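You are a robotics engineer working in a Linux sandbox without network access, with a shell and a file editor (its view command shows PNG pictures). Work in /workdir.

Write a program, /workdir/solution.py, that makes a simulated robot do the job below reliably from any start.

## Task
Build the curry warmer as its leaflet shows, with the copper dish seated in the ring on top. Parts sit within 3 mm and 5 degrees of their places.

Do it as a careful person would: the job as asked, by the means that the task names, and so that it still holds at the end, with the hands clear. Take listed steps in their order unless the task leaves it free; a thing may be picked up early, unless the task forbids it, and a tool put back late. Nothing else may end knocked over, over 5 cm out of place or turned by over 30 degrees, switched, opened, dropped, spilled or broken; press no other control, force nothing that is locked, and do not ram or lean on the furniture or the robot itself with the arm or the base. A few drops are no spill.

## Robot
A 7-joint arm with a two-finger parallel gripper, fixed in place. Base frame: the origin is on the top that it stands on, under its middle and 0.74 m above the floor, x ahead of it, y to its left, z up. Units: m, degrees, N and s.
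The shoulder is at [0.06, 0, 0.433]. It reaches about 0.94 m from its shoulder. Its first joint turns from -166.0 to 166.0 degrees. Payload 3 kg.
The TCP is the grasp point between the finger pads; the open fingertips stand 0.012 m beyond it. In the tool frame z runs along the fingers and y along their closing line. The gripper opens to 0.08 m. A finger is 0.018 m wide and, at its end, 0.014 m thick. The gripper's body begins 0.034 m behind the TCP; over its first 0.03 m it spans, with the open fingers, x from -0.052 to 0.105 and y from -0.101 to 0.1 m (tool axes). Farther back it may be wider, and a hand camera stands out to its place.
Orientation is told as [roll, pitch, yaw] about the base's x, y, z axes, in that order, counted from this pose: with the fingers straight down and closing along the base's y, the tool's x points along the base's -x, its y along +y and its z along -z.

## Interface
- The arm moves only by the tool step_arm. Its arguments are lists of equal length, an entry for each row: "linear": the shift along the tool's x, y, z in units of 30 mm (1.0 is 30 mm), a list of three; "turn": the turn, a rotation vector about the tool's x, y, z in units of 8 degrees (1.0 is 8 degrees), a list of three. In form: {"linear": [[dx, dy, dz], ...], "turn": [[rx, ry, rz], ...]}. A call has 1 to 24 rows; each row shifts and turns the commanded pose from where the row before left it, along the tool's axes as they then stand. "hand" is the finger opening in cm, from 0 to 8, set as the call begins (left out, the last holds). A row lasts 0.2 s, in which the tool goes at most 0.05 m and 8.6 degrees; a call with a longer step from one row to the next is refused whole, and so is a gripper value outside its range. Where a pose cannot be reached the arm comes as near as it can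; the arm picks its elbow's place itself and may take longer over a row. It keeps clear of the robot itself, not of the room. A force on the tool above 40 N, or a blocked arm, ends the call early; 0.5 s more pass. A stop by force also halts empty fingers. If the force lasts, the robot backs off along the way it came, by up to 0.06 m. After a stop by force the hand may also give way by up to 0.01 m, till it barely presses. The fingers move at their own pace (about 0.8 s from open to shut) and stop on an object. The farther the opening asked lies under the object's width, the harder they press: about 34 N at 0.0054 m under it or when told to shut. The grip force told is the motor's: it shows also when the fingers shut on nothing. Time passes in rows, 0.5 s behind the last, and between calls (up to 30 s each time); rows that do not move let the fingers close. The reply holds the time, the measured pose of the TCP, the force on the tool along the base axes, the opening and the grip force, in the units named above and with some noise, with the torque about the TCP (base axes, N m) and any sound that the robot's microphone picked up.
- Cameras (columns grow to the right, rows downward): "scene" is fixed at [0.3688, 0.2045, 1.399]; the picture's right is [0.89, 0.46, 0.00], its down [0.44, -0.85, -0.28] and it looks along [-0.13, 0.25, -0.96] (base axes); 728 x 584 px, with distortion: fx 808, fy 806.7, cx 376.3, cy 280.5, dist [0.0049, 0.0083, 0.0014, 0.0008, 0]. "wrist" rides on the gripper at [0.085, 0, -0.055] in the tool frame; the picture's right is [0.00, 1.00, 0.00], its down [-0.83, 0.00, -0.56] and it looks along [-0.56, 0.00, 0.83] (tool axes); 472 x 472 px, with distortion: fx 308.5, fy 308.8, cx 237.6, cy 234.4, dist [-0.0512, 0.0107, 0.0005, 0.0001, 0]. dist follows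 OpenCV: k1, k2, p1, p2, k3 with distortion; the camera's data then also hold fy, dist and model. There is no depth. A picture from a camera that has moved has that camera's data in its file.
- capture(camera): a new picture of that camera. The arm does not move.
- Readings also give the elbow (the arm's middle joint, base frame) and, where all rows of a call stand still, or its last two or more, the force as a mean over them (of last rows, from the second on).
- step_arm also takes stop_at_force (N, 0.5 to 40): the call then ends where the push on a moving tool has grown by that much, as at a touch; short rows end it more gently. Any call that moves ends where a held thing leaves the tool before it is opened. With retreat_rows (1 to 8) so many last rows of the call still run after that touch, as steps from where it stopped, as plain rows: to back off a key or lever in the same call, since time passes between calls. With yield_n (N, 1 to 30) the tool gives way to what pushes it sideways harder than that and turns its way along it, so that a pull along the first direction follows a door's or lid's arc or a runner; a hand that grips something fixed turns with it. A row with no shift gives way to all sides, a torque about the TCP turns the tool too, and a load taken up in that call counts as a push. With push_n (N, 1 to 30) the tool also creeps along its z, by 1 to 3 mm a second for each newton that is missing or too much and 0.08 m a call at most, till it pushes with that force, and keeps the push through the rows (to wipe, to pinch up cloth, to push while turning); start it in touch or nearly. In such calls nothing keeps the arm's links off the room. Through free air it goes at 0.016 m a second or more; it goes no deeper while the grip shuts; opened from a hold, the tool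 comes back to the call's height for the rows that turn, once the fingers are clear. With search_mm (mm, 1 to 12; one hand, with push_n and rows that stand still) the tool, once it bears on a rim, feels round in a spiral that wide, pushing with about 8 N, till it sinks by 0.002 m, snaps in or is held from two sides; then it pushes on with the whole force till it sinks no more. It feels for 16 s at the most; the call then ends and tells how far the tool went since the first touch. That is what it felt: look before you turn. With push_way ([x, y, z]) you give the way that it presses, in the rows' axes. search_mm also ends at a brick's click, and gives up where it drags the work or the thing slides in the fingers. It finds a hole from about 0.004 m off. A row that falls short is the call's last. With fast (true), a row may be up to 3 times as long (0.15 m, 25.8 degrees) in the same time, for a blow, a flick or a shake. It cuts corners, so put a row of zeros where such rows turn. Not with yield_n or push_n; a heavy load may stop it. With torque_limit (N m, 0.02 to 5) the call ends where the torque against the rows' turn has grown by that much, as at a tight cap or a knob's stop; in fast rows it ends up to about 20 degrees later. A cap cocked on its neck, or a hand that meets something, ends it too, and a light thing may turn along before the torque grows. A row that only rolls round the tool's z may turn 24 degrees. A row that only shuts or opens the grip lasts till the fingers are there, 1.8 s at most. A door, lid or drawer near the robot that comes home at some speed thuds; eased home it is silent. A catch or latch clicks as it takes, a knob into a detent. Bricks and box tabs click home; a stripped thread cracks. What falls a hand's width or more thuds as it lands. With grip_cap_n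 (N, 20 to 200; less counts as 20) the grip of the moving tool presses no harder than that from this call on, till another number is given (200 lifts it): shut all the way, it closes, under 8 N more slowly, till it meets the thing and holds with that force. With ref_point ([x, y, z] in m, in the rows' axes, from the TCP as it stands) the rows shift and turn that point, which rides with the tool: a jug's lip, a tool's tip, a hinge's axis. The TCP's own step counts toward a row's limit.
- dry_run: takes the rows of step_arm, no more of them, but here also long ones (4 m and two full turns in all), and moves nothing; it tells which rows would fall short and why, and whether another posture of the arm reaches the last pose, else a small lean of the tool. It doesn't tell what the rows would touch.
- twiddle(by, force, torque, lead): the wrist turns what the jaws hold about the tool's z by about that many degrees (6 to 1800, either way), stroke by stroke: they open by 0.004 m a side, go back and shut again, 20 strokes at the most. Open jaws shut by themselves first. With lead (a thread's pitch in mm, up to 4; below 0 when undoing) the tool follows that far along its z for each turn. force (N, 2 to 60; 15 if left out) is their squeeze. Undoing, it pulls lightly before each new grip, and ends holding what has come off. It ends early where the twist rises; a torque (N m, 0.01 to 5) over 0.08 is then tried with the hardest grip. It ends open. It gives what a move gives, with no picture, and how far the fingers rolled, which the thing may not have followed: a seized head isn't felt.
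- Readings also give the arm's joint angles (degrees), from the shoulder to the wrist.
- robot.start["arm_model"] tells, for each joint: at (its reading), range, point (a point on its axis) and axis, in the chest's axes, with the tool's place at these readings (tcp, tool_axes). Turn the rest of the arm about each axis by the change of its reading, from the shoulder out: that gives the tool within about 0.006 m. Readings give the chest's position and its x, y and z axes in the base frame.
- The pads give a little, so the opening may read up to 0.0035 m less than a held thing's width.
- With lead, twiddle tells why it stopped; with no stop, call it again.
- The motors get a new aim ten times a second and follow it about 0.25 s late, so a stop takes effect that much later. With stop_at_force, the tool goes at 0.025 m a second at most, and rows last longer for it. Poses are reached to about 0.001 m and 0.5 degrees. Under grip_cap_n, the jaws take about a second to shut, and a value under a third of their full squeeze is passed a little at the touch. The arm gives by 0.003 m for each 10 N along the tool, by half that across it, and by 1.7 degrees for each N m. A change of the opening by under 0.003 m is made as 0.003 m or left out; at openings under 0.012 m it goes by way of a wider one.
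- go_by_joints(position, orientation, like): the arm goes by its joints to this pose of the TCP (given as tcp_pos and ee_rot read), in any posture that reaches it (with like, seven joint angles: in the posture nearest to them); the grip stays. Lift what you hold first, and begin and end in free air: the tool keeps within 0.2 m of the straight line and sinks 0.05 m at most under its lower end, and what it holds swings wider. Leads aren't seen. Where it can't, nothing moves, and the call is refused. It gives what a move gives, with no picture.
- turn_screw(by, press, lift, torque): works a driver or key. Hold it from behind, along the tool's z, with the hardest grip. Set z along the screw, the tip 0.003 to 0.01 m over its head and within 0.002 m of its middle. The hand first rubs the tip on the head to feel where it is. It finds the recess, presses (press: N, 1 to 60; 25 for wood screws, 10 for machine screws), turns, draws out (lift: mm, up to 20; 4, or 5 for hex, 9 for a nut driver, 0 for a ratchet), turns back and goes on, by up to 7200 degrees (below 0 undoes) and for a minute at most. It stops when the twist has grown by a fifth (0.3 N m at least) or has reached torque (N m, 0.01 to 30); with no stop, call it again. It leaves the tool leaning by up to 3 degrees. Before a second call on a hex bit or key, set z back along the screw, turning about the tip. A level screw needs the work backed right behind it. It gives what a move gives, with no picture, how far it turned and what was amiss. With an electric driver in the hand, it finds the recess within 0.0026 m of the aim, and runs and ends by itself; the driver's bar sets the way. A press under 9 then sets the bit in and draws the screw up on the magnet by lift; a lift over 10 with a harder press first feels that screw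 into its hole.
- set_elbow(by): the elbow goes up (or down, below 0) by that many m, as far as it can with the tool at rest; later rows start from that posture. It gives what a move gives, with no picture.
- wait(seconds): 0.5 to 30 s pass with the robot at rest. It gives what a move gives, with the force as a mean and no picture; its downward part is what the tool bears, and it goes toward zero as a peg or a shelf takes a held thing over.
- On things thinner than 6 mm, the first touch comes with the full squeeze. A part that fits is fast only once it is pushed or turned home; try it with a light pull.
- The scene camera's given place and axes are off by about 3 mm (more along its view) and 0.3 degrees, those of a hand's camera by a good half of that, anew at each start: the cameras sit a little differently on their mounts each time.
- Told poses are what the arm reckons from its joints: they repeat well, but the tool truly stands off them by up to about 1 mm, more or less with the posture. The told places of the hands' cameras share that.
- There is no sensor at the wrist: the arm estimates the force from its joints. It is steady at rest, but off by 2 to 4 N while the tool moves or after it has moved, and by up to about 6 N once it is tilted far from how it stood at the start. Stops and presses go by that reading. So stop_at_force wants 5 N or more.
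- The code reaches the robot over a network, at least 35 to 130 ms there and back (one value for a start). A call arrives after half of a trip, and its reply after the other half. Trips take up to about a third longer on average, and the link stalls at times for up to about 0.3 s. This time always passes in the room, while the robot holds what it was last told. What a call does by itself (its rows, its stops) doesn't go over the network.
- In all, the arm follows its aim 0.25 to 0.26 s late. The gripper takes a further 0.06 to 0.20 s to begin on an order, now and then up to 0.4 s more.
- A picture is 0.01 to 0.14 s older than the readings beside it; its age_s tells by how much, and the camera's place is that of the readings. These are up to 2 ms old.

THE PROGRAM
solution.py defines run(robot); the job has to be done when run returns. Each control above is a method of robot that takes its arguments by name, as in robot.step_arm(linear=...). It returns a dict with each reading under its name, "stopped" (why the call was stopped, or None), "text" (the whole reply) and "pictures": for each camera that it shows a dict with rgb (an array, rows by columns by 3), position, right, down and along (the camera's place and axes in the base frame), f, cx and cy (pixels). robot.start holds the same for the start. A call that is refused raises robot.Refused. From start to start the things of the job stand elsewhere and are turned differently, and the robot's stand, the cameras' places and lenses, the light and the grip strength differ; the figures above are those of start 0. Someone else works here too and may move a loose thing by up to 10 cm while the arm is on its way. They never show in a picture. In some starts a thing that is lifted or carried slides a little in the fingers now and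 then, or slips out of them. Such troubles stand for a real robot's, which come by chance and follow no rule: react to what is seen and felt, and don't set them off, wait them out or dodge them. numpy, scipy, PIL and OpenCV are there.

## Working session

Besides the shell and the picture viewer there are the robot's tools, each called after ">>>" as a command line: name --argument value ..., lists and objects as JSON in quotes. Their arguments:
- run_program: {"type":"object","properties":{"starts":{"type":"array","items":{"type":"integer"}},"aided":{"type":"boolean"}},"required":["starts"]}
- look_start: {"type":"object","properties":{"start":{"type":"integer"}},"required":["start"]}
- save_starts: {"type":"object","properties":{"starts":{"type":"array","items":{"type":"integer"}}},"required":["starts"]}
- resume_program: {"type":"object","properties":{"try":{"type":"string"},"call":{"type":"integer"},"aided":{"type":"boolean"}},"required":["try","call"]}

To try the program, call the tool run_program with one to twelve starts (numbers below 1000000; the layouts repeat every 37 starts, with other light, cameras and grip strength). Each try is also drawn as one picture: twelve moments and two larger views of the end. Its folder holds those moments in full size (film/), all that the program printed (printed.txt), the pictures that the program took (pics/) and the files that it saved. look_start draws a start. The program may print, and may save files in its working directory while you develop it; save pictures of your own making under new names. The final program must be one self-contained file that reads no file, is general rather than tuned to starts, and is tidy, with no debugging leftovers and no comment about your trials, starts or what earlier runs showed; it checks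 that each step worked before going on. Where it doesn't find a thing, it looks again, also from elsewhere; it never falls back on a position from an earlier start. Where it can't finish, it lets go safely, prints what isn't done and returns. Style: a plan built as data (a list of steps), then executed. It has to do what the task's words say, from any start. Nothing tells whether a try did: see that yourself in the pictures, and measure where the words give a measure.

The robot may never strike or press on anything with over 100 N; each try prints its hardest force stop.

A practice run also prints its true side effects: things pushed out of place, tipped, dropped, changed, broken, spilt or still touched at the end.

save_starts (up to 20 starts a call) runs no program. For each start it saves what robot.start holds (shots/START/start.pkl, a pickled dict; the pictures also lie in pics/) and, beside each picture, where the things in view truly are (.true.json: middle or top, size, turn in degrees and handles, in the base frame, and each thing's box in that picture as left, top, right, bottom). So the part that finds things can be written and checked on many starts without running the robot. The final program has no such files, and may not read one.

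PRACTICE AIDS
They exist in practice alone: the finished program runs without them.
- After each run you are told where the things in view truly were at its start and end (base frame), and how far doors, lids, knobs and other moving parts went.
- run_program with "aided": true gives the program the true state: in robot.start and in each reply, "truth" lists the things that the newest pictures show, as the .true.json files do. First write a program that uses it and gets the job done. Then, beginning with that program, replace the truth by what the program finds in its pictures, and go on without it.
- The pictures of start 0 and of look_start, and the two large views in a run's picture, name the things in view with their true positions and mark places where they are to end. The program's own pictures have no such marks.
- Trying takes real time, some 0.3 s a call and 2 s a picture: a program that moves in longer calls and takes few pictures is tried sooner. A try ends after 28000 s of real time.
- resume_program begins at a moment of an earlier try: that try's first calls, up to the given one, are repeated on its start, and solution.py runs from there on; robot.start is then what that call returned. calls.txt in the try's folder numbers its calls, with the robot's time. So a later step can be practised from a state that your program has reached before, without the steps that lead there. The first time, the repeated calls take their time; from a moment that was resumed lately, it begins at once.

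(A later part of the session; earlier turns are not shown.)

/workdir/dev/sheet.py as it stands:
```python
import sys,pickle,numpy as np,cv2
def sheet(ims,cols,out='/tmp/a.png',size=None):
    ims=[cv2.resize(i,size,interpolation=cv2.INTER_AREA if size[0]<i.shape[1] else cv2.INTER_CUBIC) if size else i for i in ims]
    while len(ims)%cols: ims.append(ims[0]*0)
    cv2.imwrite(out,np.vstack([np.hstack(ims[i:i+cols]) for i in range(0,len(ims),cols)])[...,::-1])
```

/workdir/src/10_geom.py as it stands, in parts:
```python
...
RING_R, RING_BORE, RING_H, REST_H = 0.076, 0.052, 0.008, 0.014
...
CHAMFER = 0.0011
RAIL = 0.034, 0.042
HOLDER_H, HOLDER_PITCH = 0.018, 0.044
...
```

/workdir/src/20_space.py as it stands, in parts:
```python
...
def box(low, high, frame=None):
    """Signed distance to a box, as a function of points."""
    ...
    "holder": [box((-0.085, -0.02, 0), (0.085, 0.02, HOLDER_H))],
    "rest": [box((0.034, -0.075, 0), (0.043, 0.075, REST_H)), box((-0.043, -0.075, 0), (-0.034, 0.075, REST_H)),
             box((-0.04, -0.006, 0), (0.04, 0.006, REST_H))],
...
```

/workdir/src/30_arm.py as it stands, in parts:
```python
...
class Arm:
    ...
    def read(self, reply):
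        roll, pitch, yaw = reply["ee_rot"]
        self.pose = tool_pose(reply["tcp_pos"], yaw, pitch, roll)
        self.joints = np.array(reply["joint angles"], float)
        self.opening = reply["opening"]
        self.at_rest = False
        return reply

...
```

```bash
cd /workdir && cat src/45_eyes.py src/50_task.py
```

```text
# ---------------------------------------------------------------- finding the things

def stances(heights, tilts=(0,), radius=0.0, yaws=(0,)):
    """Poses of a thing that lies flat at one of the heights, or leans on something with its lowest edge there."""
    return [pose((0, 0, height + radius * np.sin(np.radians(tilt))), yaw, tilt)
            for height in heights for tilt in tilts for yaw in (range(0, 360, 45) if tilt else yaws)]


AS_LAID_OUT = {
    "leaflet": stances([0], yaws=range(0, 360, 4)),
    "base": stances([0]),
    "ring": stances([REST_H]),
    "dish": stances([0]),
    "tealight": stances([0]),
    "holder": stances([0], yaws=range(0, 180, 4)),
}
ANYHOW = {
    "base": stances([0]),
    "tealight": stances([0, 0.007, 0.014, 0.021, 0.03]) + stances([0], [35], TEALIGHT_R),
    "post": stances([BASE_H + POST_HALF, PEG_END]) + [
        pose((0, 0, height), yaw, tilt) for height, tilt in [(POST_R, 90), (0.017, 70), (0.026, 90), (0.028, 50), (0.034, 70)]
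        for yaw in range(0, 180 if tilt == 90 else 360, 15)],
    "ring": stances([0, REST_H, 0.028, RING_SEAT, RING_SEAT + RING_H]) + stances([0], [10, 20, 32], RING_R),
    "dish": stances([0, 0.018, RING_SEAT, RING_SEAT + RING_H]) + stances([0, RING_SEAT], [12, 25], RING_BORE),
}
SURE_COLOURS = {"leaflet": 0.7, "base": 0.85, "ring": 0.65, "dish": 0.7, "tealight": 0.8, "holder": 0.45}
LEAST_COLOURS = {"base": 0.3, "ring": 0.15, "dish": 0.3, "tealight": 0.5, "post": 0.4}
LEAST_EDGES = {"base": 0.6, "ring": 0.62, "dish": 0.6, "tealight": 0.72, "post": 0.58}
VIEW_DISTANCE = {"base": 0.2, "ring": 0.21, "dish": 0.26, "tealight": 0.18, "post": 0.17}
FREE, LEVEL, SLIGHT = (0.01, 0.01, 0.01, 10, 10, 5), (0.01, 0.01, 0.002, 0, 0, 5), (0.002, 0.002, 0.0005, 0, 0, 0.7)


def upright(frame):
    return pose(frame[:3, 3], yaw_of(frame))


def along_axis(frame):
    """A post's frame, turned about its axis till y is level, with z not pointing down."""
    x, y, z = frame[:3, 2] * (1 if frame[2, 2] >= 0 else -1)
    return pose(frame[:3, 3], np.degrees(np.arctan2(y, x)), np.degrees(np.arccos(min(z, 1))))


class Eyes:
    """Keeps the list of things in step with what the cameras show."""

    def __init__(self, arm, mover, things):
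        self.arm, self.mover, self.things = arm, mover, things
        self.cameras = {"scene": Camera(), "wrist": Camera()}
        scene = self.shoot("scene").frame
        middle = bearing(pose(scene[:3, 3] - scene[:3, 2] * scene[2, 3] / scene[2, 2]))
        self.lookouts = middle + np.array([-20, 28, 62, 4, -48])

    def shoot(self, camera="wrist"):
        self.arm.settle()
        shot = self.arm.robot.capture(camera=camera)["pictures"][camera]
        picture = Picture(shot, self.cameras[camera], self.arm.pose, self.arm.opening)
        if camera == "scene":
            picture.clear = picture.without(arm_clouds(self.mover.kinematics, self.arm.joints, self.arm.pose))
        return picture

    def overviews(self):
        """Pictures of the whole table: a list that grows with each further place that is looked from."""
        pictures = []
        for toward in self.lookouts:
            with suppress(NoWay):
                self.mover.look_out(toward)
                pictures += [self.shoot(), self.shoot("scene")]
            if len(pictures) > 2:
                yield pictures

    def close_ups(self, thing, count, pictures=()):
        pictures = list(pictures)
        while len(pictures) < count:
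            self.mover.view(thing, VIEW_DISTANCE[thing.kind], pictures)
            pictures.append(self.shoot())
        return pictures

    def known(self, thing=None):
        """The things whose pixels say nothing about this one."""
        return [other for other in other_than(self.things, thing)
                if other.kind in ("robot", "leaflet", "dish") or other is self.arm.held
                or other.kind in CLOUDS and (not thing or main_colour(other.kind) == main_colour(thing.kind))]

    def survey(self):
        """Finds all things, measures the base and the cameras' mounts, and returns the base."""
        for pictures in self.overviews():
            if self.sketch(pictures):
                break
        if not of_kind(self.things, "base"):
            raise Trouble("the base is not to be seen")
        base, = of_kind(self.things, "base")
        self.calibrate(base, pictures[1::2])
        for thing in of_kind(self.things, "ring", "dish", "tealight"):
            self.refine(thing, pictures, LEVEL)
        self.things += [Thing("rest", raised(ring.pose, -ring.pose[2, 3])) for ring in of_kind(self.things, "ring")]
        self.orient_rest(pictures)
        self.find_holder(pictures)
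        return base

    def calibrate(self, base, scene_pictures):
        """Fits the base together with the wrist camera's mount, and then the scene camera's mount to the base."""
        pictures, others = self.close_ups(base, 3), other_than(self.things, base)
        on_table, mount = (0.01, 0.01, 0.0003, 0, 0, 5), (0.003, 0.003, 0.003, 0.1, 0.1, 0.1)
        for base.pose, _ in likely_poses("base", ANYHOW["base"], base.pose[:3, 3], 0.04, pictures, self.known(base), 1):
            fit(base, pictures, others, on_table, reach=0.01, camera_freedom=mount)
        turn_to_marks(base, pictures)
        if self.merit(base, pictures, fit(base, pictures, others, on_table, reach=0.003, camera_freedom=mount)) < 0.05:
            self.cameras["wrist"].mount = np.eye(4)
            raise Trouble("the base is not where it seemed to be")
        fit(base, scene_pictures, others, np.zeros(6), reach=0.015, camera_freedom=(0.003, 0.003, 0.003, 0.5, 0.5, 0.1))

    def orient_rest(self, pictures):
        """The ring's holes leave open which way the rails of its rest run; their edges tell."""
        for rest in of_kind(self.things, "rest"):
            both = [Thing("rest", rest.pose @ pose(yaw=turn)) for turn in (0, 90)]
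            rest.pose = max(both, key=lambda trial: fit(trial, pictures, other_than(self.things, rest), SLIGHT)).pose

    def sketch(self, pictures):
        """Places the things roughly, by their colours. Returns whether all of them showed clearly."""
        self.things[:] = of_kind(self.things, "robot")
        sure = True
        for kind in ("leaflet", "base", "ring", "dish", "tealight", "tealight"):
            found = likely_poses(kind, AS_LAID_OUT[kind], SHOULDER, 1.0, pictures, self.known(), 1)
            self.things += [Thing(kind, frame) for frame, _ in found]
            sure &= any(score > SURE_COLOURS[kind] for _, score in found)
        return sure

    def find_holder(self, pictures):
        """Finds the holder by its row of posts."""
        for pictures in chain([pictures], self.overviews()):
            known = of_kind(self.things, "robot", "leaflet", "dish")
            for frame, score in likely_poses("holder", AS_LAID_OUT["holder"], SHOULDER, 1.0, pictures, known, 1):
                if score > SURE_COLOURS["holder"]:
                    self.things += [Thing("holder", frame), *[Thing("post", frame @ pose(at)) for at in HOLDER_PLACES]]
                    return
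        raise Trouble("the posts are not to be seen")

    def refine(self, thing, pictures, freedom):
        """Fits the thing to the pictures from a rough pose. Returns how well it then shows: above 0 is good."""
        others = other_than(self.things, thing)
        fit(thing, pictures, others, freedom, reach=0.8 * LOOKS[thing.kind].grid)
        if thing.kind == "post":
            thing.pose = along_axis(thing.pose)
        if tilt_of(thing.pose) < (6 if thing.kind == "tealight" else 2.5):
            thing.pose, freedom = upright(thing.pose), LEVEL
        if thing.kind in ("base", "ring", "dish"):
            turn_to_marks(thing, pictures)
        edge = fit(thing, pictures, others, freedom, reach=0.003)
        return self.merit(thing, pictures, edge)

    def colours(self, thing, pictures):
        clear = [picture.beside(self.known(thing)) for picture in pictures]
        return float(colour_score(LOOKS[thing.kind].patches, thing.pose, pictures, clear))

    def merit(self, thing, pictures, edge):
        return min(edge - LEAST_EDGES[thing.kind], self.colours(thing, pictures) - LEAST_COLOURS[thing.kind])

    def recognise(self, thing, pictures):
        """Measures the thing in close-ups, at or near its last place. Returns whether it is there."""
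        before, results = thing.pose, []
        guesses = likely_poses(thing.kind, ANYHOW[thing.kind], before[:3, 3], 0.045, pictures, self.known(thing), 3)
        for thing.pose in [before, *[frame for frame, _ in guesses]]:
            merit = self.refine(thing, pictures, LEVEL if thing.kind == "base" else FREE)
            if all(apart(thing.pose, twin.pose) > 0.01 for twin in of_kind(self.known(thing), thing.kind)):
                results.append((merit, thing.pose))
        merit, thing.pose = max([(0, before), *results], key=lambda result: result[0])
        return merit > 0

    def locate(self, thing):
        """Measures the thing from close by, after a search if it has left its place. Returns the close-ups."""
        before, tried = thing.pose, []
        for thing.pose in chain([before], self.search(thing)):
            if sum(apart(thing.pose, frame) < 0.02 for frame in tried) < 2:
                tried.append(thing.pose)
                with suppress(NoWay):
                    pictures = self.close_ups(thing, 2 if len(tried) < 3 else 3)
                    if self.recognise(thing, pictures):
                        return pictures
            thing.pose = before
        raise Trouble(f"the {thing.kind} is not to be found")

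    def search(self, thing):
        """Places where the thing may be, seen from over its last place first and from all round the table then."""
        before, nearby = thing.pose, []
        with suppress(NoWay):
            self.mover.view(thing, 0.4, [])
            nearby = [[self.shoot(), self.shoot("scene")]]
        for pictures in chain(nearby, self.overviews()):
            found = likely_poses(thing.kind, ANYHOW[thing.kind], before[:3, 3], 0.15 + 0.05 * len(pictures),
                                 pictures, self.known(thing), 2)
            yield from (frame for frame, score in found if score > 0.3)

    def confirm(self, thing, picture):
        """Corrects the thing's pose by a picture from close by. Returns False if the picture shows it to be gone."""
        before, others = thing.pose, other_than(self.things, thing)
        if len(visible_edges(thing, picture, others)[0]) < 25:
            return True
        edge = fit(thing, [picture], others, SLIGHT, about=upright(before), reach=0.003)
        if edge > LEAST_EDGES[thing.kind] - 0.1 and apart(before, thing.pose) < 0.005:
            return True
        thing.pose = before
        return False

    def keep_track(self, loose):
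        """Follows, by the scene camera, loose things that someone has moved."""
        picture = self.shoot("scene")
        for thing in of_kind(loose, "tealight", "ring", "dish"):
            bare = colour_score([("wood", 1, LOOKS[thing.kind].patches[0][2])], thing.pose, [picture], [picture.clear])
            if bare > 0.3:
                stance = shifted(thing.pose, (*-thing.pose[:2, 3], 0))
                for frame, score in likely_poses(thing.kind, [stance], thing.pose[:3, 3], 0.13, [picture], self.known(thing), 1):
                    if score > SURE_COLOURS[thing.kind]:
                        thing.pose = frame

    def measure_grip(self, picture):
        """Finds how the part now sits between the fingers; it may have slid down."""
        part, tool = self.arm.held, self.arm.pose
        results = []
        for slide in np.arange(0, 0.016, 0.003):
            trial = Thing(part.kind, raised(part.pose, -slide))
            edge = fit(trial, [picture], [], KINDS[part.kind].play, about=tool, reach=0.0025)
            results.append((edge - 2 * apart(trial.pose, part.pose), trial.pose))
        merit, frame = max(results, key=lambda result: result[0])
        if merit > 0.5:
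            part.pose, self.arm.grip = frame, inv(frame) @ tool


# ---------------------------------------------------------------- building

ATTEMPTS = 8
NUDGES = np.vstack([np.zeros((2, 3)), circle(0.0014, 0, 5), circle(0.0028, 0, 7)])


class Builder:
    """Carries out the plan: each step is tried till its part is seen in its seat."""

    def __init__(self, robot):
        self.things = [Thing("robot", pose())]
        self.arm = Arm(robot)
        self.mover = Mover(self.arm, self.things)
        self.eyes = Eyes(self.arm, self.mover, self.things)
        self.base = Thing("base", pose())
        self.seated = []
        self.failed_grasps = []
        self.taken_from = None
        self.holder_drawn = False

    def build(self):
        try:
            self.persist("survey", self.survey)
            for step in make_plan(self.base):
                self.do(step)
            print("The curry warmer is built.")
        except Trouble as trouble:
            left = ", ".join(step.name for step in make_plan(self.base)[len(self.seated):])
            print(f"Not done: {left} ({trouble}).")
        with suppress(Trouble):
            self.mover.look_out(bearing(self.arm.pose))

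    def persist(self, name, action):
        for _ in range(ATTEMPTS):
            try:
                return action()
            except Trouble as trouble:
                print(f"{name}: {trouble}")
                self.let_go()
        raise Trouble(f"{name} failed {ATTEMPTS} times")

    def survey(self):
        self.arm.fingers(0.08)
        self.base = self.eyes.survey()

    def do(self, step):
        loose = of_kind(other_than(self.things, *self.seated), step.kind)
        if not loose:
            loose = [Thing(step.kind, self.base.pose)]
            self.things += loose
        part = max(loose, key=lambda thing: distance_to(of_kind(self.things, "robot"), thing.pose[:3, 3]))
        self.failed_grasps = []
        self.persist(step.name, lambda: self.fit_part(step, part))
        self.seated.append(part)

    def fit_part(self, step, part):
        self.eyes.keep_track(other_than(self.things, *self.seated))
        pictures = self.eyes.locate(part)
        if self.is_seated(step, part, pictures):
            return
        if part.kind == "ring":
            self.eyes.orient_rest(pictures)
        self.pick_up(part, seats(step, self.base))
        self.set_in(step, part)
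        self.release(KINDS[part.kind].opening)
        pictures = self.eyes.close_ups(part, 2, [self.eyes.shoot()])
        if not (self.eyes.recognise(part, pictures) and self.is_seated(step, part, pictures)):
            raise Trouble("the part does not sit in its place")

    def is_seated(self, step, part, pictures):
        if aside(part.pose, self.base.pose) > BASE_R:
            return False
        if not self.eyes.confirm(self.base, pictures[-1]):
            self.eyes.locate(self.base)
        seat = min(seats(step, self.base), key=lambda frame: norm(turn_between(frame, part.pose)))
        turned = norm(turn_between(seat, part.pose)) if part.kind in ("ring", "dish") else tilt_of(part.pose)
        return aside(seat, part.pose) < 0.0028 and abs(seat[2, 3] - part.pose[2, 3]) < 0.0028 and turned < 3.5

    def pick_up(self, part, goals):
        tool = self.go_over(part, goals)
        self.failed_grasps.append(tool)
        grip = inv(part.pose) @ tool
        self.arm.move(raised(tool, 0.045), 0.02)
        if not self.eyes.confirm(part, self.eyes.shoot()):
            raise Trouble("the part is no longer where it was seen")
        self.descend(part.pose @ grip, 0.035)
        self.arm.take(part)
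        self.failed_grasps.pop()
        self.taken_from = part.pose
        self.arm.move(raised(self.arm.pose, 0.014), 0.004)

    def go_over(self, part, goals):
        """Brings the open fingers over the best grasp that the arm can reach, and returns that grasp."""
        self.arm.fingers(KINDS[part.kind].opening)
        refused = list(self.failed_grasps)
        for tool, joints in islice(self.mover.best_grasps(part, goals, self.base, refused), 30):
            with suppress(NoWay):
                self.mover.travel(overhead(tool), joints)
                if self.arm.reaches([tool]):
                    return tool
            refused.append(tool)
        holder, = of_kind(self.things, "holder")
        if part.kind == "post" and not self.holder_drawn and tilt_of(part.pose) < 5 and aside(holder.pose, part.pose) < 0.08:
            self.draw_holder(holder, part)
        raise NoWay("the hand cannot get at the part")

    def descend(self, tool, height):
        self.arm.move(raised(tool, height), 0.01)
        if self.arm.feel(tool, 10):
            raise Trouble("the hand met something on its way down")

    def draw_holder(self, holder, part):
        """Slides the holder a little way from the robot's stand, where that leaves no room to take a post."""
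        self.holder_drawn = True
        posts = [post for post in of_kind(other_than(self.things, *self.seated), "post") if tilt_of(post.pose) < 5]
        shift = max(circle(0.037, 0, 24), key=lambda by: distance_to(of_kind(self.things, "robot"), part.pose[:3, 3] + by))
        self.descend(self.go_over(holder, shifted(holder.pose, shift)[None]), 0.06)
        self.arm.take(holder)
        before = self.taken_from = holder.pose
        self.arm.feel(shifted(self.arm.pose, shift), KINDS["holder"].push)
        for post in posts:
            post.pose = holder.pose @ inv(before) @ post.pose
        self.release(KINDS["holder"].opening)

    def set_in(self, step, part):
        kind = KINDS[part.kind]
        seat = self.bring(step)
        for nudge in NUDGES:
            self.arm.move(raised(self.base.pose @ seat @ self.arm.grip, kind.entry + 0.012), 0.008)
            picture = self.eyes.shoot()
            self.eyes.measure_grip(picture)
            self.eyes.confirm(self.base, picture)
            tool = shifted(self.base.pose @ seat @ self.arm.grip, nudge)
            self.arm.feel(raised(tool, kind.entry + 0.003), kind.push)
            self.arm.feel(raised(tool, kind.gap), kind.push, 0.0015)
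            if self.arm.pose[2, 3] < tool[2, 3] + 0.0028:
                return
            self.arm.move(raised(self.arm.pose, 0.008), 0.004)
        raise Trouble("the part does not go into its seat")

    def bring(self, step):
        """Carries the held part over its seat, which it returns in the base's frame."""
        seat = self.mover.carry(seats(step, self.base), self.base)
        picture = self.eyes.shoot()
        self.eyes.measure_grip(picture)
        if not self.eyes.confirm(self.base, picture):
            before = self.base.pose
            self.arm.move(overhead(self.arm.pose, 0.08), 0.015)
            self.eyes.locate(self.base)
            self.base.pose = self.base.pose @ pose(yaw=180 * round((yaw_of(before) - yaw_of(self.base.pose)) / 180))
            for thing in self.seated:
                thing.pose = self.base.pose @ inv(before) @ thing.pose
            seat = self.mover.carry(seats(step, self.base), self.base)
        return inv(self.base.pose) @ seat

    def release(self, opening):
        self.arm.fingers(opening)
        self.arm.move(overhead(self.arm.pose), 0.015)
        self.arm.fingers(0.08)

    def let_go(self):
        """Puts a held part back, or else down, and leaves the open hand over all things."""
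        with suppress(Trouble):
            if self.arm.held:
                part, kind = self.arm.held, KINDS[self.arm.held.kind]
                if aside(part.pose, self.taken_from) > 0.002:
                    self.mover.carry(self.taken_from[None], None)
                self.arm.feel(raised(self.taken_from @ self.arm.grip, 0.012), kind.push)
                self.arm.feel(raised(self.taken_from @ self.arm.grip, 0.001), kind.push, 0.0015)
        with suppress(Trouble):
            if self.arm.held and apart(self.arm.held.pose, self.taken_from) > 0.01:
                height = placed(self.arm.pose, self.mover.load())[:, 2].min()
                self.arm.feel(raised(self.arm.pose, -height), 7, 0.002)
        with suppress(Trouble):
            self.release(min(self.arm.opening + 0.014, 0.08))


def run(robot):
    Builder(robot).build()
```

```bash
cd /workdir && cat dev/hooks.py dev/mk.sh dev/v.py dev/show.py
```

```text
# ======== development hooks (not part of the final program)
import pickle as _pk, time as _time, traceback as _tb
_LOG=open('log.txt','w')
def dbg(*a):
    print(*[np.round(x,4) if isinstance(x,(np.ndarray,float)) else x for x in a],file=_LOG,flush=True)
class _Spy:
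    STD={'stopped','text','time_s','tcp_pos','ee_rot','contact_force','ft_torque','opening','grasp_force','joint angles','elbow',"joints allow a turn about the tool's z of",'chest position','chest axes','truth','pictures','mean force','stops so far'}
    def __init__(s,r):
        s.r=r; s.start=r.start; s.Refused=r.Refused; s.last=r.start; s.n=0; s.verbose=False; s.shots=[]; s.truth=r.start.get('truth')
        for c,p in r.start['pictures'].items(): s.keep(c,p,r.start)
    def keep(s,c,p,o):
        tag='/'.join(f.name for f in _tb.extract_stack() if f.filename.endswith('solution.py') and f.name not in ('run','_run','f','keep','shoot','build','do','persist','<lambda>','fit_part','w'))
        q=dict(p); q['rgb']=cv2.imencode('.png',p['rgb'])[1]
        s.shots.append(dict(cam=c,pic=q,truth=o.get('truth'),tag=tag,call=s.n,state={k:s.last[k] for k in ('tcp_pos','ee_rot','opening','joint angles')}))
        dbg('  #%d PIC %d'%(s.n,len(s.shots)-1),c,tag)
    def __getattr__(s,name):
        def f(**k):
            s.n+=1
            try: o=getattr(s.r,name)(**k)
            except s.Refused as e: dbg('  #%d'%s.n,name,'REFUSED',e); raise
            if name=='capture': s.truth=o.get('truth'); s.keep(k['camera'],o['pictures'][k['camera']],o)
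            elif name=='dry_run': dbg('  #%d dry'%s.n,o['text'][:150])
            else:
                s.last=o
                if name!='wait' or s.verbose: dbg('  #%d'%s.n,name,len(k.get('linear',[])) or '',{a:b for a,b in k.items() if a in ('hand','stop_at_force','push_n','search_mm')} or '',o['tcp_pos'],o['ee_rot'],'F',o['contact_force'],o['opening'],o['grasp_force'],[round(j) for j in o['joint angles']],o['time_s'],(o['stopped'] or '')[:90],{a:str(b)[:110] for a,b in o.items() if a not in s.STD and not a.startswith('stopped')} or '')
            s.verbose='stop_at_force' in k
            return o
        return f
_NAMES={'base':'warmer base','post':'brass post','tealight':'red tealight','ring':'top ring','dish':'copper curry dish','holder':'post holder','rest':'ring rest','leaflet':'curry warmer leaflet'}
_SPY=[None]
def _err(t):
    tr=[x for sh in _SPY[0].shots[::-1][:12] for x in (sh['truth'] or []) if x['name']==_NAMES.get(t.kind)]
    c=placed(t.pose,[(0,.0965*(t.kind=='leaflet'),{'base':.009,'tealight':.0085,'ring':.004,'dish':.0325,'holder':.009,'rest':.007,'leaflet':.1325}.get(t.kind,0))])[0]
    me='%s at %s yaw %.1f tilt %.1f'%(t.kind,np.round(t.pose[:3,3],4),yaw_of(t.pose),tilt_of(t.pose))
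    if not tr: return me
    x=min(tr[:{'post':4,'tealight':2}.get(t.kind,1)*(4 if t.kind in('post','tealight') else 1)],key=lambda x:norm(c-x['centre']))
    return me+' ERR %s trueyaw %s tilt %s'%(np.round((c-x['centre'])*1e3,1),x['yaw'],x['tilt'])
def _wrap(cls,name,after):
    g=getattr(cls,name)
    def w(s,*a,**k):
        r=g(s,*a,**k); after(s,r,*a); return r
    setattr(cls,name,w)
_fit=fit; _E=[0]
def fit(*a,**k):
    _E.append(_fit(*a,**k)); return _E[-1]
_lp=likely_poses
def likely_poses(kind,*a):
    r=_lp(kind,*a); dbg('   likely',kind,[(np.round(f[:3,3],3).tolist(),round(float(tilt_of(f))),round(float(s),2)) for f,s in r]); return r
_wrap(Eyes,'merit',lambda s,r,t,P,e:dbg('   merit %s edge %.2f colour %.2f'%(t.kind,e,s.colours(t,P)),t.pose[:3,3],round(tilt_of(t.pose))))
_wrap(Eyes,'recognise',lambda s,r,t,P:dbg('RECOGNISE',r,_err(t)))
_wrap(Eyes,'confirm',lambda s,r,t,P:dbg('CONFIRM',r,'%.2f'%_E[-1],_err(t)))
_wrap(Eyes,'measure_grip',lambda s,r,P:dbg('GRIP %.2f'%max(_E[-6:]),np.round(s.arm.grip[:3,3]*1e3,1),_err(s.arm.held)))
_wrap(Eyes,'survey',lambda s,r:[dbg('SURVEY',_err(t)) for t in s.things]+[dbg('MOUNT',s.cameras['wrist'].mount[:3,3]*1e3)])
_wrap(Builder,'is_seated',lambda s,r,st,t,P:dbg('SEATED',r,np.round(((inv(s.base.pose)@t.pose)[:3,3]-st.seat)*1e3,1)) if aside(t.pose,s.base.pose)<.08 else 0)
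_wrap(Builder,'set_in',lambda s,r,st,t:dbg('SETIN',np.round(((inv(s.base.pose)@t.pose)[:3,3]-st.seat)*1e3,1)))
_fp=Builder.fit_part
def _fit_part(s,step,part):
    dbg('STEP',step.name)
    try: return _fp(s,step,part)
    except Trouble as e: dbg('TROUBLE',e); raise
_fit_part.__code__=_fit_part.__code__.replace(co_name='w'); Builder.fit_part=_fit_part
_run=run
def run(robot):
    spy=_SPY[0]=_Spy(robot); t=_time.time()
    try: _run(spy)
    finally:
        dbg('real time',_time.time()-t,'cpu',_time.process_time())
        for c in ('wrist','scene'): spy.capture(camera=c)
        _pk.dump(spy.shots,open('shots.pkl','wb'))
cd /workdir; cat src/*.py "$@" > solution.py; python -m py_compile solution.py; wc -l solution.py
import sys,json,time,pickle; sys.path.insert(0,'dev')
from show import *
for f in ('10_geom','20_space','30_arm','35_mover','40_vision','45_eyes','50_task'): exec(compile(open(f'src/{f}.py').read(),f,'exec'))
np.set_printoptions(precision=2,suppress=True,linewidth=200)
NAMES={'warmer base':'base','brass post':'post','red tealight':'tealight','top ring':'ring','copper curry dish':'dish','post holder':'holder','ring rest':'rest','curry warmer leaflet':'leaflet'}
def true_things(tr):
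    return [Thing(NAMES[t['name']],pose([*t['centre'][:2],t['centre'][2] if t['name']=='brass post' else t['foot_top_z'][0]],t['yaw'],t['tilt'])@pose((0,-.0965 if 'leaf' in t['name'] else 0,0))) for t in tr or [] if t['name'] in NAMES]
ROBOT=Thing('robot',pose())
KIN=Kinematics(pickle.load(open('shots/0/start.pkl','rb')))
def mkpic(pic,cam,name,st):
    r,pi,y=st['ee_rot']; tool=tool_pose(st['tcp_pos'],y,pi,r); p=Picture(pic,cam,tool,st['opening']); p.tool=tool; p.opening=st['opening']
    if name=='scene': p.clear=p.without(arm_clouds(KIN,np.array(st['joint angles'],float),tool))
    return p
class Run:
    def __init__(s,name):
        s.name=name; s.S=load(name); s.cams={'wrist':Camera(),'scene':Camera()}; s.pic(0); s.pic(1); s.pic(3)
    def pic(s,i):
        x=s.S[i]; p=mkpic(x['pic'],s.cams[x['cam']],x['cam'],x['state']); p.true=true_things(x['truth']); p.i=i; return p
    def __len__(s): return len(s.S)
def draw(p,things,others=(),z=2,crop=None,mask=False):
    im=p.rgb.copy()
    if mask: im[p.clear<.5]//=2
    im=cv2.resize(im,None,fx=z,fy=z,interpolation=cv2.INTER_CUBIC); allp=[]
    for t in things:
        pts=visible_edges(t,p,[o for o in others if o is not t])[0] if LOOKS[t.kind].rims else np.vstack([x[2] for x in LOOKS[t.kind].patches[:2]])
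        if LOOKS[t.kind].marks: pts=np.vstack([pts,LOOKS[t.kind].marks[2]])
        px=(p.project(placed(t.pose,pts))+.5)*z-.5; allp+=[q for q in px if 0<=q[0]<im.shape[1] and 0<=q[1]<im.shape[0]]
        for q in px:
            if np.abs(q).max()<1e4: cv2.circle(im,tuple(int(v*16) for v in q),16,(0,255,255),-1,cv2.LINE_AA,4)
    if crop and allp:
        allp=np.array(allp); c=(allp.min(0)+allp.max(0))/2; h=int((allp.max(0)-allp.min(0)).max()+crop*z)
        im=cv2.getRectSubPix(im,(h,h),(float(round(c[0])),float(round(c[1]))))
    return im
RUNS=['009_start1','009_start2']+['010_start%d'%n for n in (4,5,8,10,14,19,21,36)]
def of(ts,k): return [t for t in ts if t.kind==k]
def calib(R,show=False):
    P=[R.pic(i) for i in (9,10,11)]; tb=of(P[0].true,'base')[0]; b=Thing('base',tb.pose.copy()); oth=[ROBOT]+[t for t in P[0].true if t.kind!='base']
    s=fit(b,P,oth,(.01,.01,.0002,0,0,5),camera_freedom=(.002,.002,.002,.05,.05,.05))
    if show: print(R.name,round(s,2),(b.pose-tb.pose)[:3,3]*1e3,round(yaw_of(b.pose)-yaw_of(tb.pose),2),R.cams['wrist'].mount[:3,3]*1e3,turn_between(np.eye(4),R.cams['wrist'].mount))
    return b,P
def rimstats(acc,t,p,others,win=1.5):
    pts,tan=visible_edges(t,p,others)
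    if not len(pts): return
    w=placed(t.pose,pts); px,n=p.across(w,tan@t.pose[:3,:3].T); sl=np.sum((p.project(w+1e-5*np.eye(3)[:,None])-px)*n,axis=-1).T/1e-5@t.pose[:3,:3]
    m,sh=nearest_edges(p,px,n,win); L=LOOKS[t.kind]
    for r,c,_ in L.rims:
        d=pts-c; k=(abs(norm(d[:,:2],axis=1)-r)<1e-6)&(abs(d[:,2])<1e-6)&(tan[:,2]==0)
        acc.setdefault((t.kind,round(r*1e3,1),round(float(c[2])*1e3,1)),[]).append(np.c_[(sl[k]*d[k]).sum(1)/r,sl[k,2],m[k],sh[k]])
    k=tan[:,2]==1
    if k.any(): acc.setdefault((t.kind,'wall'),[]).append(np.c_[(sl[k,:2]*pts[k,:2]).sum(1)/L.wall[0],sl[k,2],m[k],sh[k]])
def report(acc):
    for k,v in acc.items():
        v=np.vstack(v)
        if len(v)<5: continue
        w=v[:,3]**2; x=np.linalg.lstsq(v[:,:2]*w[:,None],v[:,2]*w,rcond=1e-3)[0]; print(k,len(v),'dr,dz',x*1e3,'rms px %.2f sharp %.2f'%(np.sqrt(np.average((v[:,2]-v[:,:2]@x)**2,weights=w)),v[:,3].mean()))
def tagged(R):
    """indices of pictures by step and role, for attempts that went through"""
    out=[]; cur=None
    for l in open(f'runs/{R.name}/log.txt'):
        if l.startswith('STEP'): cur=[l[5:].strip(),[],True]; out.append(cur)
        elif l.startswith('TROUBLE'): cur[2]=False
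        elif cur and ' PIC ' in l: cur[1].append(int(l.split()[2]))
    return [(n,[k for k in KINDS if k in n][0],dict(zip('over near grip lift hover low low_s down after after_s'.split(),i))) for n,i,ok in out if ok]
import sys,pickle,numpy as np,cv2
sys.path.insert(0,'dev')
from sheet import sheet
def load(run):
    S=pickle.load(open(f'runs/{run}/shots.pkl','rb'))
    for s in S: s['pic']['rgb']=cv2.imdecode(s['pic']['rgb'],1)
    return S
def lab(im,t):
    im=im.copy(); cv2.putText(im,str(t),(5,25),0,.8,(0,255,255),2); return im
if __name__=='__main__':
    S=load(sys.argv[1]); idx=eval(sys.argv[2]); cols=int(sys.argv[3]) if len(sys.argv)>3 else 4; z=int(sys.argv[4]) if len(sys.argv)>4 else 472
    sheet([lab(S[i]['pic']['rgb'],i) for i in idx],cols,size=(z,z))
```

```bash
cd /workdir && sed -i 's/^RAIL = 0.034, 0.042/RAIL = 0.0325, 0.0425/' src/10_geom.py && python - <<'E'
p='src/20_space.py'; s=open(p).read()
s=s.replace('''[box((0.034, -0.075, 0), (0.043, 0.075, REST_H)), box((-0.043, -0.075, 0), (-0.034, 0.075, REST_H)),''','''[box((RAIL[0], -0.075, 0), (RAIL[1], 0.075, REST_H)), box((-RAIL[1], -0.075, 0), (-RAIL[0], 0.075, REST_H)),''')
open(p,'w').write(s)
E
sed -n 40,60p src/40_vision.py; sh dev/mk.sh dev/hooks.py; ls runs | tail -3; df -h . | tail -1
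```

```text
            "wax": ramp(redness, 0.2, 0.45) * ramp(yellowness, 0.1, -0.05),
            "brass": ramp(yellowness, 0.22, 0.5) * ramp(yellowness - 1.3 * redness, 0.05, 0.25),
        }
        red, green, blue = cv2.split(cv2.GaussianBlur(self.rgb.astype(np.float32), (0, 0), 0.8))
        shades = np.dstack([(red + green + blue) / 3, 1.3 * (red - green), 1.5 * (green - blue)])
        level = cv2.GaussianBlur(shades[..., 0], (0, 0), 6)[..., None] + 25
        self.slopes = [cv2.Sobel(shades, -1, *order, scale=1 / 8) / level for order in ((1, 0), (0, 1))]

    @property
    def frame(self):
        return self.told @ self.camera.mount

    def project(self, points):
        """Pixels of the points; those behind the camera land far outside the picture."""
        frame = self.frame.astype(points.dtype)
        right, down, ahead = np.moveaxis((points - frame[:3, 3]) @ frame[:3, :3], -1, 0)
        x, y = right / np.maximum(ahead, 1e-3), down / np.maximum(ahead, 1e-3)
        k1, k2, p1, p2, k3 = self.distortion
        r2 = np.minimum(x * x + y * y, 2)
        radial = 1 + r2 * (k1 + r2 * (k2 + r2 * k3)) + 2 * np.clip(p1 * y + p2 * x, -0.1, 0.1)
        return np.stack([(x * radial + p2 * r2) * self.focal[0] + self.middle[0],
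1460 solution.py
010_start4
010_start5
010_start8
/dev/vda        252G  2.5G   79G   4% /
```

>>> run_program --starts '[0,1,4,5]' --aided true

```text
start 0: the program ran to its end; ended at 550 s after 462 calls; force stops 0; side effects: none; picture: runs/011_start0/film.png
truly, at the start (base frame, m): warmer base middle [0.149, 0.618, 0.009], turned -140.0 degrees; brass post middle [0.19, 0.273, 0.047], turned 17.0 degrees; brass post middle [0.232, 0.286, 0.047], turned 17.0 degrees; brass post middle [0.274, 0.299, 0.047], turned 17.0 degrees; brass post middle [0.316, 0.312, 0.047], turned 17.0 degrees; red tealight middle [0.091, 0.319, 0.008], turned 134.0 degrees; red tealight middle [0.233, 0.519, 0.008], turned -69.0 degrees; top ring middle [-0.012, 0.518, 0.018], turned 44.0 degrees; copper curry dish middle [0.436, 0.597, 0.032], turned -46.0 degrees; post holder middle [0.253, 0.292, 0.009], turned 17.0 degrees
truly, at the end (base frame, m): warmer base middle [0.149, 0.618, 0.009], turned -140.0 degrees; brass post middle [0.143, 0.554, 0.047], turned 58.0 degrees; top ring middle [0.148, 0.618, 0.08], turned 40.0 degrees; copper curry dish middle [0.149, 0.616, 0.11], turned 40.0 degrees; post holder middle [0.252, 0.293, 0.009], turned 17.0 degrees
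post 1: the part has left the fingers
copper dish: the part does not sit in its place
The curry warmer is built.

start 1: the program ran to its end; ended at 543 s after 421 calls; force stops 0; side effects: none; picture: runs/011_start1/film.png
truly, at the start (base frame, m): warmer base middle [0.304, 0.431, 0.009], turned -133.0 degrees; brass post middle [-0.022, 0.266, 0.047], turned 13.0 degrees; brass post middle [0.021, 0.276, 0.047], turned 13.0 degrees; brass post middle [0.064, 0.286, 0.047], turned 13.0 degrees; brass post middle [0.107, 0.296, 0.047], turned 13.0 degrees; red tealight middle [0.07, 0.561, 0.008], turned 145.0 degrees; red tealight middle [0.183, 0.526, 0.008], turned -76.0 degrees; top ring middle [-0.083, 0.423, 0.018], turned 11.0 degrees; copper curry dish middle [0.235, 0.722, 0.032], turned 152.0 degrees; post holder middle [0.043, 0.281, 0.009], turned 13.0 degrees; ring rest middle [-0.083, 0.423, 0.007], turned 11.0 degrees; mill drawer middle [-0.086, 0.14, 0.018], turned 45.0 degrees; bridge bar middle [-0.201, 0.209, 0.018], turned 45.0 degrees; red crank middle [-0.238, 0.25, 0.025], turned 45.0 degrees; mill parts rest middle [-0.24, 0.248, 0.007], turned 45.0 degrees
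truly, at the end (base frame, m): warmer base middle [0.304, 0.431, 0.009], turned -133.0 degrees; brass post middle [0.307, 0.367, 0.047], turned 10.0 degrees; top ring middle [0.305, 0.431, 0.08], turned 46.0 degrees; copper curry dish middle [0.306, 0.43, 0.11], turned 46.0 degrees
tealight 1: the part is no longer where it was seen
The curry warmer is built.

start 4: the program ran to its end; ended at 641 s after 502 calls; force stops 0; side effects: none; picture: runs/011_start4/film.png
truly, at the start (base frame, m): warmer base middle [0.202, 0.513, 0.009], turned 14.0 degrees; brass post middle [0.033, 0.265, 0.047], turned 42.0 degrees; brass post middle [0.066, 0.294, 0.047], turned 42.0 degrees; brass post middle [0.099, 0.323, 0.047], turned 42.0 degrees; brass post middle [0.132, 0.353, 0.047], turned 42.0 degrees; red tealight middle [-0.026, 0.364, 0.008], turned 164.0 degrees; red tealight middle [-0.008, 0.573, 0.008], turned -174.0 degrees; top ring middle [-0.117, 0.462, 0.018], turned 49.0 degrees; copper curry dish middle [0.327, 0.752, 0.032], turned -33.0 degrees; ring rest middle [-0.117, 0.462, 0.007], turned 49.0 degrees; post holder middle [0.082, 0.309, 0.009], turned 42.0 degrees; mill drawer middle [-0.121, 0.176, 0.018], turned 45.0 degrees; curry warmer leaflet middle [-0.105, 0.775, 0.133], turned 47.0 degrees
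truly, at the end (base frame, m): warmer base middle [0.202, 0.513, 0.009], turned 14.0 degrees; brass post middle [0.169, 0.458, 0.047], turned 49.0 degrees; top ring middle [0.201, 0.513, 0.08], turned 14.0 degrees; copper curry dish middle [0.201, 0.512, 0.11], turned 14.0 degrees; post holder middle [0.08, 0.309, 0.009], turned 42.0 degrees
post 2: the part does not sit in its place
post 4: the part does not sit in its place
copper dish: the part does not sit in its place
The curry warmer is built.

start 5: the program ran to its end; ended at 533 s after 451 calls; force stops 0; side effects: none; picture: runs/011_start5/film.png
truly, at the start (base frame, m): warmer base middle [0.405, 0.455, 0.009], turned 137.0 degrees; brass post middle [0.208, 0.246, 0.047], turned 73.0 degrees; brass post middle [0.221, 0.289, 0.047], turned 73.0 degrees; brass post middle [0.234, 0.331, 0.047], turned 73.0 degrees; brass post middle [0.247, 0.373, 0.047], turned 73.0 degrees; red tealight middle [0.115, 0.691, 0.008], turned 126.0 degrees; red tealight middle [0.169, 0.495, 0.008], turned 63.0 degrees; top ring middle [-0.036, 0.45, 0.018], turned 18.0 degrees; copper curry dish middle [0.307, 0.744, 0.032], turned -43.0 degrees; ring rest middle [-0.036, 0.45, 0.007], turned 18.0 degrees; bridge bar middle [-0.166, 0.244, 0.018], turned 45.0 degrees; red crank middle [-0.203, 0.285, 0.025], turned 45.0 degrees; mill parts rest middle [-0.205, 0.283, 0.007], turned 45.0 degrees; post holder middle [0.228, 0.31, 0.009], turned 73.0 degrees; mill drawer middle [-0.051, 0.176, 0.018], turned 45.0 degrees; curry warmer leaflet middle [-0.013, 0.786, 0.133], turned 45.0 degrees
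truly, at the end (base frame, m): warmer base middle [0.405, 0.455, 0.009], turned 137.0 degrees; brass post middle [0.342, 0.453, 0.047], turned 91.0 degrees; brass post middle [0.408, 0.391, 0.047], turned 65.0 degrees; top ring middle [0.406, 0.455, 0.08], turned -43.0 degrees; copper curry dish middle [0.404, 0.455, 0.11], turned -43.0 degrees; post holder middle [0.227, 0.31, 0.009], turned 73.0 degrees
copper dish: the part is no longer where it was seen
copper dish: the part does not sit in its place
The curry warmer is built.
```

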